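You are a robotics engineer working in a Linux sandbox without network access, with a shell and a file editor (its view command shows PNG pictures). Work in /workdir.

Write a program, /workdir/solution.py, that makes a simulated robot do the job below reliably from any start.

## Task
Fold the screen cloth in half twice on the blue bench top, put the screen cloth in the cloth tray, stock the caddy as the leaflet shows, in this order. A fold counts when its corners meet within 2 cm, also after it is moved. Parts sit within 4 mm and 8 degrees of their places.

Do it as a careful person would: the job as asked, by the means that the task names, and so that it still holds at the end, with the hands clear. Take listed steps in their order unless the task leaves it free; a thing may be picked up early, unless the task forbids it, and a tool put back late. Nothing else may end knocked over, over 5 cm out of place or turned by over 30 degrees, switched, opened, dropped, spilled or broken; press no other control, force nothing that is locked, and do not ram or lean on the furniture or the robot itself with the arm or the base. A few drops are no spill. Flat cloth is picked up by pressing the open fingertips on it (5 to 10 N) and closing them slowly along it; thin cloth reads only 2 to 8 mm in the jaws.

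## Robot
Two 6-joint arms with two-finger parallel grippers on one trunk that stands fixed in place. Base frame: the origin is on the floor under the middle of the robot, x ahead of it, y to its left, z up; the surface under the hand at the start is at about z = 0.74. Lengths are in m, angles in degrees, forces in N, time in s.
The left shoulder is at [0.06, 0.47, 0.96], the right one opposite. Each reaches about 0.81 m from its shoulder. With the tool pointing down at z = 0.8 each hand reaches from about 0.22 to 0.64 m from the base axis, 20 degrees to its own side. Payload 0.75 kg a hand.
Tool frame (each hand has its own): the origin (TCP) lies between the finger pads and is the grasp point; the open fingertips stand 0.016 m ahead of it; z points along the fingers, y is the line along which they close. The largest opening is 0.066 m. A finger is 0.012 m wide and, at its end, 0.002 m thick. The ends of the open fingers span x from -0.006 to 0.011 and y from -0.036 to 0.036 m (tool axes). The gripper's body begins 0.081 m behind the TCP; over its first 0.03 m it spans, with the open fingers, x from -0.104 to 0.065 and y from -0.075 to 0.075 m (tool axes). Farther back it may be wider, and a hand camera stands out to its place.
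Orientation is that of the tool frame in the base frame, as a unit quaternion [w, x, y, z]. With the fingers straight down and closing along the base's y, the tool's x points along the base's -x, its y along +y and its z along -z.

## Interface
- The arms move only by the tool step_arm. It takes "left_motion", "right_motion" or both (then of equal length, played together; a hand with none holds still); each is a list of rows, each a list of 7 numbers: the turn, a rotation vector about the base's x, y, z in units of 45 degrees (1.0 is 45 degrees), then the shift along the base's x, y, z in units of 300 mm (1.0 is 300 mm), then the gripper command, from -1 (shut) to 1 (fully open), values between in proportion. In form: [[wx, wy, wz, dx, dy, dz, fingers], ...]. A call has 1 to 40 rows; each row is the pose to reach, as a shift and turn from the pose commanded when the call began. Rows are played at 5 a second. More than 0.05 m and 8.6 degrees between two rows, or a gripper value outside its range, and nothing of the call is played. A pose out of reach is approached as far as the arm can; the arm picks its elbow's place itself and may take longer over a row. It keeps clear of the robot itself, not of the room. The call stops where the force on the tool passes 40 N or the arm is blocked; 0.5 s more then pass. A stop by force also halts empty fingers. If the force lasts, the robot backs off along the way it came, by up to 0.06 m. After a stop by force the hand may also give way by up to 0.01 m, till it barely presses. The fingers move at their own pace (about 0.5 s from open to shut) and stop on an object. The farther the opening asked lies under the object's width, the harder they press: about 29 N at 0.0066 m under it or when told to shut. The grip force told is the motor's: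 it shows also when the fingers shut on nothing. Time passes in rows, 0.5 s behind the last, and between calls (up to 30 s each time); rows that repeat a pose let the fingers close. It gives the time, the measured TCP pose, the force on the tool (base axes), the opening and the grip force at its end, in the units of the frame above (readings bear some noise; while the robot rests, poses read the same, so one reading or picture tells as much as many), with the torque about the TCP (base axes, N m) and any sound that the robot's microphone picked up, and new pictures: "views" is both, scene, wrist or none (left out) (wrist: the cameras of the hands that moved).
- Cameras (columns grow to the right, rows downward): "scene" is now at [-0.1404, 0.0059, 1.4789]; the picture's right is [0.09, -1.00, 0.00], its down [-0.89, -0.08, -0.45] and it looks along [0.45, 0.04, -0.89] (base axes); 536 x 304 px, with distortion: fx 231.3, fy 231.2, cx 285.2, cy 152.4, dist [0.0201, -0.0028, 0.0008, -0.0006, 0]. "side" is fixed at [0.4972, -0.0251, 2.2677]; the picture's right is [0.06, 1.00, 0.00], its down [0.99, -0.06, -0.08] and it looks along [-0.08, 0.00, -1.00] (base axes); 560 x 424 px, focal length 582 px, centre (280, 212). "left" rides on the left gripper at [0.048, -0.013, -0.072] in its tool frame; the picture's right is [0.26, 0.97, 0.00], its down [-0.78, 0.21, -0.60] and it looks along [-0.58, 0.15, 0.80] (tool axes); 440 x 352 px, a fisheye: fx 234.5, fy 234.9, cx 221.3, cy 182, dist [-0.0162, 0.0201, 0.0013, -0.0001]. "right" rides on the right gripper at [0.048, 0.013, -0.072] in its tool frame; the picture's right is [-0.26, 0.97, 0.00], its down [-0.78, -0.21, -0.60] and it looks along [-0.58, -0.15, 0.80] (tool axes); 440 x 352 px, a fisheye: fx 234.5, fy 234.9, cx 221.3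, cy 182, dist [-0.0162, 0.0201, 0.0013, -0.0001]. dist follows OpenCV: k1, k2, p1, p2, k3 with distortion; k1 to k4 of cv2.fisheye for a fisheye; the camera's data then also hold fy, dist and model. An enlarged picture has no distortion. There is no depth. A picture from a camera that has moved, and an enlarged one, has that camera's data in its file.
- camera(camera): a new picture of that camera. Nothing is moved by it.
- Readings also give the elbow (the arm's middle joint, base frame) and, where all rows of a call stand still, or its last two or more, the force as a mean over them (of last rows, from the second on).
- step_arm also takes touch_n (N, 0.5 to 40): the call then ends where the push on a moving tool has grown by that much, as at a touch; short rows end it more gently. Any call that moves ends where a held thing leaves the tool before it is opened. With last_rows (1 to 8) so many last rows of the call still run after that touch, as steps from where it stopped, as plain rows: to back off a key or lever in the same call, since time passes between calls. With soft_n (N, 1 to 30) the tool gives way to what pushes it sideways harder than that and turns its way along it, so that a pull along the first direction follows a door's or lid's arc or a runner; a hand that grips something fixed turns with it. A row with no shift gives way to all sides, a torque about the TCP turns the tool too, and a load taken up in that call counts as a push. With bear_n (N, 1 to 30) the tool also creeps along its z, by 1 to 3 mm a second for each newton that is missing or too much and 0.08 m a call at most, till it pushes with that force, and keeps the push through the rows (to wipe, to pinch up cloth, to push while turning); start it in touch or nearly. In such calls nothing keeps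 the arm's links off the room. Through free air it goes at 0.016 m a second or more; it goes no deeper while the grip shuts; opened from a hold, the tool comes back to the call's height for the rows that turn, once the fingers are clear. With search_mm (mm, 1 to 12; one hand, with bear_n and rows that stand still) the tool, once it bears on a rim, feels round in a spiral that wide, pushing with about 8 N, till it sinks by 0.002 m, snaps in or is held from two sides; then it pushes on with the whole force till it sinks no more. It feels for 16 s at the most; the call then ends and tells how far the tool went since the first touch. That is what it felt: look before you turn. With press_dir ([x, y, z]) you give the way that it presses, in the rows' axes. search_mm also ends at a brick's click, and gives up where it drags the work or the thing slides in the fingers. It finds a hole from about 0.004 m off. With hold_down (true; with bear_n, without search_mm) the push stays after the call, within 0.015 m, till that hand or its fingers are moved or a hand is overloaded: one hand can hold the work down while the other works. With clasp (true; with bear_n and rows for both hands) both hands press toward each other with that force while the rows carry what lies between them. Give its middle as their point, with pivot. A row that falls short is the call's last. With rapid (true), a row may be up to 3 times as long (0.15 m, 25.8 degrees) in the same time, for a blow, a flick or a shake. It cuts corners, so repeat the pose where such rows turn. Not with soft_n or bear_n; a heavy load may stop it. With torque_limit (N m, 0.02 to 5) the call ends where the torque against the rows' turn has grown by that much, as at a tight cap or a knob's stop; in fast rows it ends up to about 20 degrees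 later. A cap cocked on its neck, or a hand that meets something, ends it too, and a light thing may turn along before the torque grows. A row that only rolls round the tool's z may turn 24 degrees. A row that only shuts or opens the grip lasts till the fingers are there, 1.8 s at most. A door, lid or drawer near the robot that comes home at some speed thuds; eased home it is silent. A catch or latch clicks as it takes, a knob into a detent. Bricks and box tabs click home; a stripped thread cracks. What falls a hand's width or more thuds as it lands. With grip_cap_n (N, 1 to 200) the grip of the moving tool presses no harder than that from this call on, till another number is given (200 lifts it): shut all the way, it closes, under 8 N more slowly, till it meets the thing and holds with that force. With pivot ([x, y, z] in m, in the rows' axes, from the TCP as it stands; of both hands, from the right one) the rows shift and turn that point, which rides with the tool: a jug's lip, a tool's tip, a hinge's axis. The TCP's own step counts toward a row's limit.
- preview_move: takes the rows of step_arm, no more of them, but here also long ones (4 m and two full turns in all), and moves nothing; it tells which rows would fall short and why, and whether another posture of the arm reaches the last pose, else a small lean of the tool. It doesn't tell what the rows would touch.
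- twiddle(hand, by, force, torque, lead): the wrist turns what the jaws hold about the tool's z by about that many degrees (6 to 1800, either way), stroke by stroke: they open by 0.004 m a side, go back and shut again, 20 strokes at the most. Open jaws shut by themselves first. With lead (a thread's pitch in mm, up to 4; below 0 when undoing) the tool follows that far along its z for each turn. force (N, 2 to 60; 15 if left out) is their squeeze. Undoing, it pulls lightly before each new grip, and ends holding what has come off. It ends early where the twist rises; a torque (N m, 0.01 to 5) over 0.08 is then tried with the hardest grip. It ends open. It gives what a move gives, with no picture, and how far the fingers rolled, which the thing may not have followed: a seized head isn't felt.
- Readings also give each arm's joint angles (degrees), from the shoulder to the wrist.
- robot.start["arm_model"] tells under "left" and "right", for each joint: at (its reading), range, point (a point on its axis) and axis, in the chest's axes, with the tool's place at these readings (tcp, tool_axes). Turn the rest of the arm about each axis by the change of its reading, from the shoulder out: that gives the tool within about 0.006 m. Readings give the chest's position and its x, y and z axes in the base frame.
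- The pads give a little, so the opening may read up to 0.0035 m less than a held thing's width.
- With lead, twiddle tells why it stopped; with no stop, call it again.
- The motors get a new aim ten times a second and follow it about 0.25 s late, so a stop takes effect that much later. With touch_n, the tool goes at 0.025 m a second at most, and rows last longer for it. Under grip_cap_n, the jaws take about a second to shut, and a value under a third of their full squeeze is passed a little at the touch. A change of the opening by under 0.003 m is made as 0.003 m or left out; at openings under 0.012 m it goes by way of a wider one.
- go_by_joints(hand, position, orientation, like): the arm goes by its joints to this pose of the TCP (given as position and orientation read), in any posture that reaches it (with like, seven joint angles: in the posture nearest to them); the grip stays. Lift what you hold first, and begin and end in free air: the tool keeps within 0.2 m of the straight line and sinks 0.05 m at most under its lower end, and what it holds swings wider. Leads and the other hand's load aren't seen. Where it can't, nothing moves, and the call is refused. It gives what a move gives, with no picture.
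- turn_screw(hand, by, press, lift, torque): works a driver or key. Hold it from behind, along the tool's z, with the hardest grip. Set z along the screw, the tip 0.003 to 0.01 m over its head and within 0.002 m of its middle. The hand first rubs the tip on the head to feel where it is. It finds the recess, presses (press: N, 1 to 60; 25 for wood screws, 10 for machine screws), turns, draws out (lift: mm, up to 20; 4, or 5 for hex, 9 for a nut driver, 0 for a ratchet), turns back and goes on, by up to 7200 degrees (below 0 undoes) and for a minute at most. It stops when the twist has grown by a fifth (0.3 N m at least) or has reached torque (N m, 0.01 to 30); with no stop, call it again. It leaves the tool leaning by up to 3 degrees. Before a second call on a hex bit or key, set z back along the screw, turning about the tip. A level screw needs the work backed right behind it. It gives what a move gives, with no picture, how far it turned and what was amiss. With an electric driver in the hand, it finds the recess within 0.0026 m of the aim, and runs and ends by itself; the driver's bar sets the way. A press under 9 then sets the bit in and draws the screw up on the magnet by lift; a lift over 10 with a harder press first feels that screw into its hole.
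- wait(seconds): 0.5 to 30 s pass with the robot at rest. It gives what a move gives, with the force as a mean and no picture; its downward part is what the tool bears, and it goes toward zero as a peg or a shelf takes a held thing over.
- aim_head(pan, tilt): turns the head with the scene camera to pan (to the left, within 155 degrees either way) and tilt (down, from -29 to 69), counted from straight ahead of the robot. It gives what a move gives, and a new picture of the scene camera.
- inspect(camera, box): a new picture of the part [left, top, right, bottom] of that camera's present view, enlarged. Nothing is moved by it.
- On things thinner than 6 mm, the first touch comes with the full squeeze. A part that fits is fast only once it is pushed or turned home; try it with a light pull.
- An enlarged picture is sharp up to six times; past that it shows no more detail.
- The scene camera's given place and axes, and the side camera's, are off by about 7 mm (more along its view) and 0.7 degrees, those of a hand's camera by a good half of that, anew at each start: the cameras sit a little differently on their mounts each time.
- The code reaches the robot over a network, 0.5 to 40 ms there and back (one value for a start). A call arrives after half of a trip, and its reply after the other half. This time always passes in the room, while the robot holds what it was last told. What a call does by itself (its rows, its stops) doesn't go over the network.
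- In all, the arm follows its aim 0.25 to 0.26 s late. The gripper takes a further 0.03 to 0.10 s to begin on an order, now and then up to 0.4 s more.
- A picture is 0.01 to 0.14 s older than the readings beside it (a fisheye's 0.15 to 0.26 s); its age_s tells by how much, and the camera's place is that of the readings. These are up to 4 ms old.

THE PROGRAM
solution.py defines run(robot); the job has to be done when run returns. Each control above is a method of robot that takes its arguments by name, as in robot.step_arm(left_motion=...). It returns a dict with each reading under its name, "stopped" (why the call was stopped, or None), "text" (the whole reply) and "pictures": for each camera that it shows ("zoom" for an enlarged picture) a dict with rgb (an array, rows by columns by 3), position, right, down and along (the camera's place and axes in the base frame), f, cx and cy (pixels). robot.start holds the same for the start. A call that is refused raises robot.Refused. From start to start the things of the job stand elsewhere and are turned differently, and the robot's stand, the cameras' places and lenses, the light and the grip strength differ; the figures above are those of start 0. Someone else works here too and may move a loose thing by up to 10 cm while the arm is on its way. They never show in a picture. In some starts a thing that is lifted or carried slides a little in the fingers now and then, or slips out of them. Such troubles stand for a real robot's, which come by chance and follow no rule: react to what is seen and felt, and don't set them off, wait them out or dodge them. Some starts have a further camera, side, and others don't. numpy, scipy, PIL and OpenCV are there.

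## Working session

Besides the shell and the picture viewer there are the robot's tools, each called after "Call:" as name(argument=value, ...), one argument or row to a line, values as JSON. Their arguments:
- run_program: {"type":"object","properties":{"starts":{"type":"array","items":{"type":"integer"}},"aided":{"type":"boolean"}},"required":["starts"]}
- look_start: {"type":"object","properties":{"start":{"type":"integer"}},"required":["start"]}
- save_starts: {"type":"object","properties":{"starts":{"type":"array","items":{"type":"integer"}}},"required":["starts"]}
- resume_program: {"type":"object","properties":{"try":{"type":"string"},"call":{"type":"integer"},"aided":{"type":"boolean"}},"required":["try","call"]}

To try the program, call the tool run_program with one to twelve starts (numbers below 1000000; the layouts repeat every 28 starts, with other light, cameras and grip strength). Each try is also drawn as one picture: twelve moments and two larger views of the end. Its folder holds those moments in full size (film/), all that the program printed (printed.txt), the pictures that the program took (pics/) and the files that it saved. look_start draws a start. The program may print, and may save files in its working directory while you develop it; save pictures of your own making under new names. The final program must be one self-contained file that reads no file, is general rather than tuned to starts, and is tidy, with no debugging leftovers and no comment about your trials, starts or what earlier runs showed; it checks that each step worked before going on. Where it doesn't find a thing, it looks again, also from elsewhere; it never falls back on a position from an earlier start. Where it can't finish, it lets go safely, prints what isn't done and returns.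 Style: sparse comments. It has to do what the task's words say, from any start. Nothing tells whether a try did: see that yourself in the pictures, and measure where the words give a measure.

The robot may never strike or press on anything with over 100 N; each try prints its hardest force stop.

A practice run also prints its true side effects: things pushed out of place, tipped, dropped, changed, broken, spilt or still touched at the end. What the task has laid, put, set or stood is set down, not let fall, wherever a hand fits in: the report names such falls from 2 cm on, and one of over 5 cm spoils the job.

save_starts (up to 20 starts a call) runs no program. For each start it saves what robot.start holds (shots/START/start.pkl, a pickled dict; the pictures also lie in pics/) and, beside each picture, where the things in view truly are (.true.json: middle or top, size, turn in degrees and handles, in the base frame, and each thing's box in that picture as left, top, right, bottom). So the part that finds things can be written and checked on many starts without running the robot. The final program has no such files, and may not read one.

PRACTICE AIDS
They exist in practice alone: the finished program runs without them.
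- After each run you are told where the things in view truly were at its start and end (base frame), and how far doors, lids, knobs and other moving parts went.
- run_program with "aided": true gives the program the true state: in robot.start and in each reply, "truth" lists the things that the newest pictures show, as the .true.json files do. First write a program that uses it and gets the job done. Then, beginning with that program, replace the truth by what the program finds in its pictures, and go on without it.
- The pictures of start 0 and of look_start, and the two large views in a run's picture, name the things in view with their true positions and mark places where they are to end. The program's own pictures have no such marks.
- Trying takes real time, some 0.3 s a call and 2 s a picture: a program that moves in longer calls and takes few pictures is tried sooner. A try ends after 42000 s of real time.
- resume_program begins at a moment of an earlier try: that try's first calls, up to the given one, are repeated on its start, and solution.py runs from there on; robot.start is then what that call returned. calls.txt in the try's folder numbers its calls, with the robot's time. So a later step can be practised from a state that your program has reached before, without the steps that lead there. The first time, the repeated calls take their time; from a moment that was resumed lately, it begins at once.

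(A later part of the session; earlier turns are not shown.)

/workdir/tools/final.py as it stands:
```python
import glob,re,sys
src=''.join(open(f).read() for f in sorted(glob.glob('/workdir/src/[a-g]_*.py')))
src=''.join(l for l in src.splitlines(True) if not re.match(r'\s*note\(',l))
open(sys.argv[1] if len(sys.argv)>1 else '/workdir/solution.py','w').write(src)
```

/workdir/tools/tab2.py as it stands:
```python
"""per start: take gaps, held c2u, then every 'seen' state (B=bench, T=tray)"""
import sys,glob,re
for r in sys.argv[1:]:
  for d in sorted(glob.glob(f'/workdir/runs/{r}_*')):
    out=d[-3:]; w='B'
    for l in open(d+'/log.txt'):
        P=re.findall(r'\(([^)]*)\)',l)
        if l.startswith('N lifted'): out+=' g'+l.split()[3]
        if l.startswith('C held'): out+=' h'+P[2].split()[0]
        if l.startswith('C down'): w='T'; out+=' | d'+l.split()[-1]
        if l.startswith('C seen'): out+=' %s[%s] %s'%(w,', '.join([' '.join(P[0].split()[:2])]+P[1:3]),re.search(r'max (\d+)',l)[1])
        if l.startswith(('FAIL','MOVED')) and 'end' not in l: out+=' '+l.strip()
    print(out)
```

```bash
cd /workdir && python3 tools/tab2.py 208; grep -h "^R\|FAILED" runs/208_start*/log.txt
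```

```text
438 g4.8 h-30 B[2 7, 6 4 11, 1 3 15] 15 | d10.0 T[3 5, 3 4 11, -9 8 15] 19 MOVED call 203 solvent bottle [0.33, -0.461, 0.794] [0.338, -0.451, 0.793]
439 g4.8 h-30 B[1 7, 6 7 11, 1 -0 15] 15 | d10.0 T[3 5, 3 6 11, -8 3 15] 17
440 g7.8 h-32 B[2 4, 6 2 10, -0 1 16] 16 | d4.6 T[3 3, 9 2 9, 5 -0 15] 16
441 g4.6 h-34 B[-2 11, 3 7 14, -3 4 16] 17 | d10.0 T[3 6, 3 2 14, -6 5 15] 17
442 g1.7 g3.6 h-32 B[-2 11, 9 8 0, 1 7 14] 16 | d10.8 T[2 5, 8 4 2, -12 8 12] 23 T[2 5, 7 6 3, 1 7 6] 10
443 g4.6 h-29 B[0 8, 6 7 12, -1 2 15] 15 | d10.6 T[3 6, 4 5 12, -9 4 15] 18
444 g4.3 h-33 B[-1 6, 6 -1 11, -2 -0 15] 15 | d10.3 T[1 4, 4 -1 11, -8 1 16] 18
446 g7.1 h-31 B[1 6, 4 3 9, -1 0 15] 15 | d9.9 T[3 4, 4 1 9, -7 2 15] 17
R cloth max 19 xy 13 off (-2 12 4) | parts ok ok ok ok ok ok ok ok
R cloth max 17 xy 11 off (-5 12 4) | parts ok ok ok ok ok ok ok ok
R cloth max 16 xy 9 off (-1 15 4) | parts ok ok ok ok ok ok ok ok
R cloth max 17 xy 9 off (-7 10 4) | parts ok ok ok ok ok ok ok ok
R cloth max 10 xy 9 off (-10 22 4) | parts ok ok ok ok ok ok ok ok
R cloth max 18 xy 13 off (-6 9 4) | parts ok ok ok ok ok ok ok ok
R cloth max 18 xy 12 off (-6 14 4) | parts ok ok ok ok ok ok ok ok
R cloth max 17 xy 11 off (-3 14 3) | parts ok ok ok ok ok ok ok ok
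```

```bash
cd /workdir && python3 tools/final.py && python3 tools/lint.py; wc solution.py; sed -n 1,520p solution.py
```

```text
 1784 11151 89123 solution.py
"""Fold the screen cloth twice, lay it in its tray and stock the cleaning caddy."""
import cv2
import numpy as np
from scipy.ndimage import gaussian_filter1d
from scipy.optimize import least_squares
from scipy.spatial import cKDTree
from scipy.spatial.transform import Rotation

HANDS = ("left", "right")
BENCH = 0.74
CLOTH_Z = BENCH + 0.001
CLOTH_SIDE = 0.30
TIP = 0.016
PAD_X = 0.003
FULL_GAP = 0.066
STIFFNESS = 1300
UP = np.array([0.0, 0.0, 1.0])


class Failed(Exception):
    pass


def norm(v):
    return np.linalg.norm(v, axis=-1)


def unit(v):
    v = np.asarray(v, float)
    return v / (norm(v)[..., None] + 1e-12)


def left_of(v):
    return np.stack([-v[..., 1], v[..., 0]], -1)


def cross2(a, b):
    return a[..., 0] * b[..., 1] - a[..., 1] * b[..., 0]


def bearing(v):
    return np.degrees(np.arctan2(v[..., 1], v[..., 0]))


def toward(degrees):
    return np.stack([np.cos(np.radians(degrees)), np.sin(np.radians(degrees))], -1)


def wrap(degrees):
    return (degrees + 180) % 360 - 180


def at(xy, z):
    xy = np.asarray(xy, float)[..., :2]
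    return np.concatenate([xy, np.broadcast_to(z, xy.shape[:-1])[..., None]], -1)


def turn(v):
    return cv2.Rodrigues(np.asarray(v, float))[0]


def turn_of(R):
    return Rotation.from_matrix(R).as_rotvec()


def axes(pose):
    """A pose is x, y, z, heading of the tool's -x, tilt of the fingers toward it, roll."""
    h, t, r = np.radians(pose[3:6])
    return turn([0, 0, h]) @ turn([0, -t, 0]) @ turn([r, 0, 0]) @ np.diag([-1.0, 1.0, -1.0])


def pose_of(p, R):
    h, t, r = Rotation.from_matrix(R @ np.diag([-1.0, 1.0, -1.0])).as_euler("ZYX", degrees=True)
    return np.array([*p, h, -t, r])


def raised(pose, by):
    return np.asarray(pose, float) + [0, 0, by, 0, 0, 0]


def rigid_fit(a, b):
    """Angle in degrees and shift that lay the plane points a on b."""
    a0, b0 = a - a.mean(0), b - b.mean(0)
    angle = np.degrees(np.arctan2(cross2(a0, b0).sum(), (a0 * b0).sum()))
    return angle, b.mean(0) - spun(a.mean(0), angle)


def spun(xy, degrees):
    xy, way = np.asarray(xy), toward(degrees)
    return xy[..., :1] * way + xy[..., 1:] * left_of(way)


class View:
    """A picture with its lens; p and R are the camera's calibrated place and axes."""

    def __init__(self, picture, owner):
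        self.owner = owner
        self.rgb = np.asarray(picture["rgb"], np.float32)
        self.f = np.array([picture["f"], picture.get("fy", picture["f"])])
        self.centre = np.array([picture["cx"], picture["cy"]])
        self.lens, self.dist = picture.get("model"), picture.get("dist")
        R = Rotation.from_matrix(np.array([picture[k] for k in ("right", "down", "along")]).T).as_matrix()
        self.given = self.p, self.R = np.array(picture["position"], float), R
        self.size = np.array(self.rgb.shape[1::-1])
        self.likeness = {}

    def bend(self, d):
        x, y, z = d[..., 0], d[..., 1], d[..., 2]
        if self.lens == "fisheye":
            r = np.hypot(x, y) + 1e-12
            t = np.arctan2(r, z)
            return d[..., :2] * (t * np.polyval([*self.dist[::-1], 1], t * t) / r)[..., None]
        z = np.maximum(z, 1e-3)
        a, b = x / z, y / z
        if self.dist is None:
            return np.stack([a, b], -1)
        k1, k2, p1, p2, k3 = self.dist
        r2 = np.minimum(a * a + b * b, 4)
        m = 1 + r2 * (k1 + r2 * (k2 + r2 * k3))
        return np.stack([a * m + 2 * p1 * a * b + p2 * (r2 + 2 * a * a),
                         b * m + 2 * p2 * a * b + p1 * (r2 + 2 * b * b)], -1)

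    def pixel(self, points):
        return self.centre + self.f * self.bend((np.asarray(points) - self.p) @ self.R)

    def rays(self, pixels):
        want = (np.asarray(pixels, float) - self.centre) / self.f
        guess = want.copy()
        for _ in range(8):
            if self.lens == "fisheye":
                t = norm(guess)[..., None] + 1e-12
                d = np.concatenate([guess / t * np.sin(t), np.cos(t)], -1)
            else:
                d = at(guess, 1.0)
            guess += want - self.bend(d)
        return unit(d)

    def ground(self, pixels, z):
        return meet_level(self.p, self.R, self.rays(pixels), z)

    def shows(self, pixels, margin=2):
        return ((pixels >= margin) & (pixels < self.size - 1 - margin)).all(-1)


def meet_level(p, R, rays, z):
    d = rays @ R.T
    return p[:2] + d[..., :2] * ((z - p[2]) / np.minimum(d[..., 2], -1e-3))[..., None]


def sample(image, pixels, outside=0.0):
    flat = np.asarray(pixels, np.float32).reshape(-1, 2)
    n = len(flat)
    grid = np.concatenate([flat, np.zeros((1024 - n % 1024, 2), np.float32)]).reshape(-1, 1024, 2)
    out = cv2.remap(image, grid, None, cv2.INTER_LINEAR, borderValue=(outside,) * 4)
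    return out.reshape((-1,) + image.shape[2:])[:n].reshape(pixels.shape[:-1] + image.shape[2:])


def blur(image, sigma):
    return cv2.GaussianBlur(np.asarray(image, np.float32), (0, 0), sigma)


def disc(radius):
    return cv2.getStructuringElement(cv2.MORPH_ELLIPSE, (2 * radius + 1,) * 2)


def grown(mask, radius):
    change = cv2.dilate if radius > 0 else cv2.erode
    return change(mask.astype(np.uint8), disc(abs(radius))) > 0


class Arm:
    JOINTS = [0, 1, 3, 4, 5, 6]
    REACH = 0.592
    SAG = np.radians([0, -3.0, -1.27, -2.0, -0.95, 0])
    STICK = np.radians([[0.18, 0.33, 0.21, 0.16, 0.23, 0.21], [0, 1.82, 0.84, 0, 0, 0]])

    def __init__(self, start, hand):
        model, chest = start["arm_model"][hand], np.array(start["chest position"])
        self.home = np.radians(model["at"])[self.JOINTS]
        self.range = np.radians(model["range"])[self.JOINTS] + [0.025, -0.025]
        self.points = np.array(model["point"])[self.JOINTS] + chest
        self.dirs = unit(np.array(model["axis"])[self.JOINTS])
        self.tcp = np.array(model["tcp"]) + chest
        self.tool = Rotation.from_matrix(np.array(model["tool_axes"]).T).as_matrix()
        self.shoulder = self.points[1].copy()
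        self.hand_length = norm(self.tcp - self.points[4])
        self.aim, self.doubt = None, 0.0
        self.order = float(np.clip(start[hand + "_finger_gap"], 0, FULL_GAP))

    def chain(self, q):
        R, t, points, dirs = np.eye(3), np.zeros(3), [], []
        for point, axis, angle in zip(self.points, self.dirs, q - self.home):
            points.append(R @ point + t)
            dirs.append(R @ axis)
            Q = turn(dirs[-1] * angle)
            R, t = Q @ R, Q @ (t - points[-1]) + points[-1]
        return R @ self.tcp + t, R @ self.tool, np.array(points), np.array(dirs)

    def forward(self, q):
        return self.chain(q)[:2]

    def inverse(self, p, R, q, reach=REACH + 0.012):
        wrist = p - R[:, 2] * self.hand_length - self.points[1]
        p = p - unit(wrist) * max(0.0, norm(wrist) - reach)
        for _ in range(40):
            here, now, points, dirs = self.chain(q)
            miss = np.r_[p - here, turn_of(R @ now.T)]
            if np.abs(miss).max() < 2e-5:
                break
            J = np.c_[np.cross(dirs, here - points), dirs].T
            step = np.linalg.solve(J.T @ J + 1e-6 * np.eye(6), J.T @ miss)
            q = q + step / max(1.0, np.abs(step).max() / 0.3)
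        return q

    def band(self, q):
        """A joint rests while its aim leads it by its sag, give or take its friction; both grow with the lever."""
        tcp, _, points, dirs = self.chain(q)
        lever = (np.cross(UP, np.array([tcp, points[4], points[4], tcp, tcp, tcp]) - points) * dirs).sum(1)
        return self.SAG * lever, self.STICK[0] + self.STICK[1] * np.abs(lever)

    def aimed(self, q):
        return self.inverse(*self.aim, q)

    def guess_aim(self, q, sagged):
        self.aim, self.doubt = self.forward(q + sagged * self.band(q)[0]), 4.0

    def learn_aim(self, q, expected):
        """Corrects the reckoned aim by how far the joints are from where they should have come to rest."""
        limit = np.radians(0.4 + self.doubt)
        gain = self.doubt / (self.doubt + 1)
        self.aim = self.forward(self.aimed(q) + gain * np.clip(q - expected, -limit, limit))
        self.doubt = gain + 0.03

    def stretch(self, pose):
        return norm(pose[:3] - axes(pose)[:, 2] * self.hand_length - self.shoulder)

    def outward(self, xy):
        return bearing(np.asarray(xy)[..., :2] - self.shoulder[:2])

    def unwound(self, pose):
        """The same pose, its heading counted the way that the wrist can roll to it."""
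        pose = np.array(pose, float)
        out = self.outward(pose)
        pose[3] = out + wrap(pose[3] - out)
        return pose


class Calibration:
    """Errors of the scene camera, the joints and the hand cameras, fitted to all that was seen."""
    SPAN = {"scene": slice(0, 6), "left": slice(6, 21), "right": slice(21, 36)}
    HAND_SPREAD = np.r_[[0.005] * 3, np.radians([0.4] * 3 + [1.5, 1, 1, 3, 3, 2]), [0.008] * 3]
    SPREAD = np.r_[[0.009] * 3, np.radians([0.7] * 3), HAND_SPREAD, HAND_SPREAD]

    def __init__(self, arms):
        self.arms, self.x, self.terms = arms, np.zeros(36), []

    def joint_error(self, hand, x=None):
        x = (self.x if x is None else x)[self.SPAN[hand]]
        arm = self.arms[hand]
        return x[6:12], x[12:] + arm.tcp - arm.forward(arm.home + x[6:12])[0]

    def carried(self, hand, q, p, R, x=None):
        """Where something truly is that the readings at joints q put at p, R."""
        offset, shift = self.joint_error(hand, x)
        (a, A), (b, B) = self.arms[hand].forward(q), self.arms[hand].forward(q + offset)
        return B @ A.T @ (p - a) + b + shift, B @ A.T @ R

    def mounted(self, view, x):
        (p, R), error = view.given, x[self.SPAN[view.owner]]
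        return p + R @ error[:3], R @ turn(error[3:6])

    def camera(self, view, x):
        p, R = self.mounted(view, x)
        return (p, R) if view.owner == "scene" else self.carried(view.owner, view.q, p, R, x)

    def place(self, view):
        view.p, view.R = self.camera(view, self.x)
        if view.owner != "scene":
            view.tool = self.carried(view.owner, view.q, *view.read_tool)
        return view

    def add_tips(self, view, tips, pixels):
        p, R = view.read_tool
        points, rays = p + tips @ R.T, view.rays(pixels)

        def miss(x):
            c, C = self.mounted(view, x)
            return np.cross(unit((points - c) @ C), rays)[:, :2].ravel() / 0.004
        self.terms.append(((view.owner,), miss))

    def add_shared(self, view, pixels, scene, scene_pixels, z, spread, across=None):
        """Points on a level that both views show; with across, only that direction is known."""
        rays, scene_rays = view.rays(pixels), scene.rays(scene_pixels)

        def miss(x):
            d = meet_level(*self.camera(view, x), rays, z) - meet_level(*self.camera(scene, x), scene_rays, z)
            return (d.ravel() if across is None else (d * across).sum(1)) / spread
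        self.terms.append(((view.owner, "scene"), miss))

    def solve(self, rounds=4):
        for _ in range(rounds):
            H, g = np.eye(36), self.x / self.SPREAD
            for owners, miss in self.terms:
                r = miss(self.x)
                J = np.zeros((len(r), 36))
                for i in np.concatenate([np.arange(36)[self.SPAN[o]] for o in owners]):
                    x = self.x.copy()
                    x[i] += 1e-3 * self.SPREAD[i]
                    J[:, i] = (miss(x) - r) / 1e-3
                w = 1 / (1 + (r / 1.5) ** 2)
                H, g = H + J.T @ (J * w[:, None]), g + J.T @ (r * w)
            self.x = self.x - np.linalg.solve(H, g) * self.SPREAD
        for hand, arm in self.arms.items():
            arm.shoulder = arm.points[1] + self.joint_error(hand)[1]


class Rig:
    """The robot in calibrated poses, with the sag and friction of its joints made up for."""

    def __init__(self, robot):
        self.robot, self.reading = robot, dict(robot.start)
        self.arms = {hand: Arm(robot.start, hand) for hand in HANDS}
        self.calibration = Calibration(self.arms)
        self.whole, self.head = View(robot.start["pictures"]["scene"], "scene"), None
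        for hand, arm in self.arms.items():
            arm.guess_aim(self.joints(hand), 0.8)

    def take(self, reply):
        self.reading.update(reply)
        return reply

    def read_tool(self, hand):
        w, x, y, z = self.reading[hand + "_orientation"]
        return np.array(self.reading[hand + "_position"]), Rotation.from_quat([x, y, z, w]).as_matrix()

    def joints(self, hand):
        rough = np.radians(self.reading[hand + "_joint angles"])[Arm.JOINTS]
        return self.arms[hand].inverse(*self.read_tool(hand), rough)

    def pose(self, hand):
        true = self.calibration.carried(hand, self.joints(hand), *self.read_tool(hand))
        return self.arms[hand].unwound(pose_of(*true))

    def gap(self, hand):
        return self.reading[hand + "_finger_gap"]

    def aim_head(self, pan, tilt):
        if self.head != (pan, tilt):
            self.head = pan, tilt
            self.whole = View(self.take(self.robot.aim_head(pan=pan, tilt=tilt))["pictures"]["scene"], "scene")

    def scene(self):
        self.whole = View(self.robot.camera(camera="scene")["pictures"]["scene"], "scene")
        return self.calibration.place(self.whole)

    def zoom(self, points):
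        """An enlarged scene picture that holds these points."""
        pixels = self.calibration.place(self.whole).pixel(np.reshape(points, (-1, 3)))
        size = self.whole.size
        half = size / 2 * np.clip(((np.ptp(pixels, axis=0) + 6) / size).max(), 1 / 6, 1)
        middle = np.clip((pixels.min(0) + pixels.max(0)) / 2, half, size - half)
        box = [int(v) for v in np.r_[middle - half, middle + half]]
        return self.calibration.place(View(self.robot.inspect(camera="scene", box=box)["pictures"]["zoom"], "scene"))

    def wrist(self, hand, box=None):
        if box is None:
            view = View(self.robot.camera(camera=hand)["pictures"][hand], hand)
        else:
            view = View(self.robot.inspect(camera=hand, box=[int(v) for v in box])["pictures"]["zoom"], hand)
        view.q, view.read_tool, view.gap = self.joints(hand), self.read_tool(hand), self.gap(hand)
        return self.calibration.place(view)

    def send(self, steps, **options):
        """Plays rows of turn (radians), shift and opening, keeping track of the aims; False if they were cut short."""
        motions = {hand + "_motion": np.c_[rows[:, :3] / (np.pi / 4), rows[:, 3:6] / 0.3,
                                           np.clip(2 * rows[:, 6] / FULL_GAP - 1, -1, 1)].tolist() for hand, rows in steps.items()}
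        reply = self.take(self.robot.step_arm(**motions, **options))
        short = "approached as far as" in reply["text"]
        for hand, arm in self.arms.items():
            if hand in steps:
                last = steps[hand][-1]
                arm.aim, arm.order = (arm.aim[0] + last[3:6], turn(last[:3]) @ arm.aim[1]), last[6]
            if reply["stopped"] or short and hand in steps:
                arm.guess_aim(self.joints(hand), 0 if reply["stopped"] else 1)
        return not (reply["stopped"] or short)

    def move(self, paths, gaps=None, pace=0.03, rest=1, **options):
        """Leads each hand through its poses, all in step; False if the way was cut short."""
        paths = {h: np.array([self.pose(h)] + [self.arms[h].unwound(p) for p in np.reshape(path, (-1, 6))])
                 for h, path in paths.items()}
        spans = np.max([[norm(np.diff(p[:, :3], axis=0)), norm(np.diff(p[:, 3:], axis=0)) * 0.005] for p in paths.values()], axis=0)
        counts = (np.maximum(spans[0] / pace, spans[1] / 0.0275)).astype(int) + 1
        marks = np.concatenate([k + np.linspace(0, 1, n + 1)[1:] for k, n in enumerate(counts)])
        ease = [0.45, 0.13] if spans[:, -1].max() / counts[-1] > 0.009 else []
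        marks = np.r_[marks[:-1], marks[-1] - np.array(ease + [0] * (rest + 1)) / counts[-1]]
        for hand, gap in (gaps or {}).items():
            self.arms[hand].order = gap
        for part in np.array_split(marks, (len(marks) + 39) // 40):
            steps, expected = {}, {}
            for hand, path in paths.items():
                poses = np.array([np.interp(part, np.arange(len(path)), column) for column in path.T]).T
                steps[hand], expected[hand] = self.rows(hand, poses)
            if not self.send(steps, **options):
                return False
        for hand, q in expected.items():
            self.arms[hand].learn_aim(self.joints(hand), q)
        return True

    def rows(self, hand, poses):
        """Rows that bring the hand to these poses, and the joint angles that they should end in."""
        arm, q, rows = self.arms[hand], self.joints(hand), []
        offset, shift = self.calibration.joint_error(hand)
        sag, friction = arm.band(q)
        lead, expected, step = arm.aimed(q) - q - sag, q, np.zeros(6)
        for pose in poses:
            q_next = np.clip(arm.inverse(pose[:3] - shift, axes(pose), q + offset, Arm.REACH + 0.003) - offset, *arm.range.T)
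            sag, friction = arm.band(q_next)
            lead, q = np.clip(lead + 30 * (q_next - q), -friction, friction), q_next
            expected = np.clip(expected, q + lead - friction, q + lead + friction)
            p, R = arm.forward(q + sag + lead)
            change = np.r_[turn_of(R @ arm.aim[1].T @ turn(step[:3]).T), p - arm.aim[0] - step[3:]]
            change /= max(1.0, norm(change[:3]) / np.radians(8.4), norm(change[3:]) / 0.049)
            step = np.r_[turn_of(turn(change[:3]) @ turn(step[:3])), step[3:] + change[3:]]
            rows.append([*step, arm.order])
        return np.array(rows), expected

    def push(self, steps, **options):
        """Plain rows of turn (degrees), shift and opening, which keep whatever the hand bears on."""
        return self.send({hand: np.reshape(rows, (-1, 7)) * np.r_[[np.pi / 180] * 3, [1] * 4] for hand, rows in steps.items()}, **options)

    def press(self, goals, force):
        """Lowers hands that are on their way down till they bear on what lies under them; True if all do.

        The push comes from the shoulder alone, so that the fingers do not creep.
        """
        free = {hand: np.clip(self.reading[hand + "_force"][2], 2, 7) for hand in goals}
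        for _ in range(12):
            steps = {}
            for hand, goal in goals.items():
                pose, load = self.pose(hand), self.reading[hand + "_force"][2] - free[hand]
                if load < force - 1.5:
                    fall, lever = np.clip(pose[2] - goal[2], 0, 0.006) * (load < 2), pose[:3] - self.arms[hand].shoulder
                    swing = np.cross(UP, lever) / (lever[:2] @ lever[:2]) * min((force - load) / STIFFNESS * 0.8, 0.006 - fall)
                    level = np.clip(np.degrees(turn_of(axes(goal) @ axes(pose).T)) * [0.5, 0.5, 0], -0.5, 0.5)
                    steps[hand] = [*level + np.degrees(swing), *np.cross(swing, lever) - fall * UP, self.arms[hand].order]
            if not steps or not self.push(steps):
                return not steps
        return False

    def grip(self, gaps, rows=1, rest=0, **options):
        steps = {hand: np.r_[np.linspace(self.arms[hand].order, gap, rows + 1)[1:], [gap] * rest] for hand, gap in gaps.items()}
        return self.send({hand: np.c_[np.zeros((len(step), 6)), step] for hand, step in steps.items()}, **options)


def block(low, high, step=0.016):
    sides = [np.linspace(a, b, int(np.ceil((b - a) / step)) + 1) for a, b in zip(low, high)]
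    return np.stack(np.meshgrid(*sides), -1).reshape(-1, 3)


FINGER = np.array([[TIP, 0.006, 0.002], [-0.007, 0.013, 0.012], [-0.027, 0.020, 0.022], [-0.037, 0.024, 0.026],
                   [-0.050, 0.030, 0.028], [-0.075, 0.022, 0.028]])
BODY = {hand: np.vstack([block([-0.022, -0.077, -0.074], [0.022, 0.077, -0.074]),
                         block([-0.037, -0.077, -0.094], [0.033, 0.077, -0.094]),
                         block([0.041, y - 0.014, -0.097], [0.069, y + 0.014, -0.069], 0.028),
                         block([-0.115, -0.022, -0.14], [-0.06, 0.022, -0.097], 0.028),
                         *[at(0.037 * toward(np.arange(0, 360, 45)), z) for z in (-0.12, -0.15, -0.18)]])
        for hand, y in zip(HANDS, (-0.016, 0.016))}


def finger_points(side, gap):
    levels = np.arange(TIP, -0.076, -0.0113)
    wide, thick = (np.interp(-levels, -FINGER[:, 0], FINGER[:, k]) for k in (1, 2))
    return np.vstack([np.c_[PAD_X + x * wide, side * (gap / 2 + y * thick), levels]
                      for x, y in ((-1, 0.2), (-1, 1), (0, 1), (1, 1), (1, 0.2))])


def hand_points(hand, gap):
    """Points on the hand's outside, in its tool frame."""
    return np.vstack([finger_points(-1, gap), finger_points(1, gap), BODY[hand]])


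class Solid:
    """An upright box with rounded corners; without sides it is a cylinder."""

    def __init__(self, centre, top, sides=(0, 0), radius=0.0, angle=0.0):
        self.centre, self.top, self.angle = np.array(centre[:2], float), top, angle
        self.half, self.radius = np.array(sides) / 2, radius

    def distance(self, points):
        out = np.abs(spun(points[..., :2] - self.centre, -self.angle)) - self.half
        beside = norm(np.maximum(out, 0)) + np.minimum(out.max(-1), 0) - self.radius
        above = points[..., 2] - self.top
        return np.hypot(np.maximum(beside, 0), np.maximum(above, 0)) + np.minimum(np.maximum(beside, above), 0)


TRUNK = Solid((0, 0), 0.84, (0.36, 1.4))


def clearance(points, solids):
    return min([0.1] + [solid.distance(points).min() for solid in solids])


def swept(hand, poses, gap):
    points = hand_points(hand, gap)
    return np.vstack([points @ axes(pose).T + pose[:3] for pose in poses])


FINGER_RIM = np.array([[0.0108, 0.0068, 0.005], [0.0082, 0.0005, TIP], [-0.0023, 0.0, TIP], [-0.0062, 0.001, 0.005]])


def find_tips(views):
    """The outer corners of the two open fingertips: tool points and their pixels."""
    view = views[-1]
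    (p, R), (c, C) = view.read_tool, view.given
    light = blur(np.log(np.max([v.rgb.max(2) for v in views], axis=0) + 20), 0.7)
    shifts = np.stack(np.meshgrid(*[np.arange(-24, 24.1, 0.5)] * 2), -1).reshape(-1, 2)
    tips, pixels = [], []
    for side in (-1, 1):
        rim = (FINGER_RIM + [0, view.gap / 2, 0]) * [1, side, 1]
        rim_pixels = view.centre + view.f * view.bend((p + rim @ R.T - c) @ C)
```

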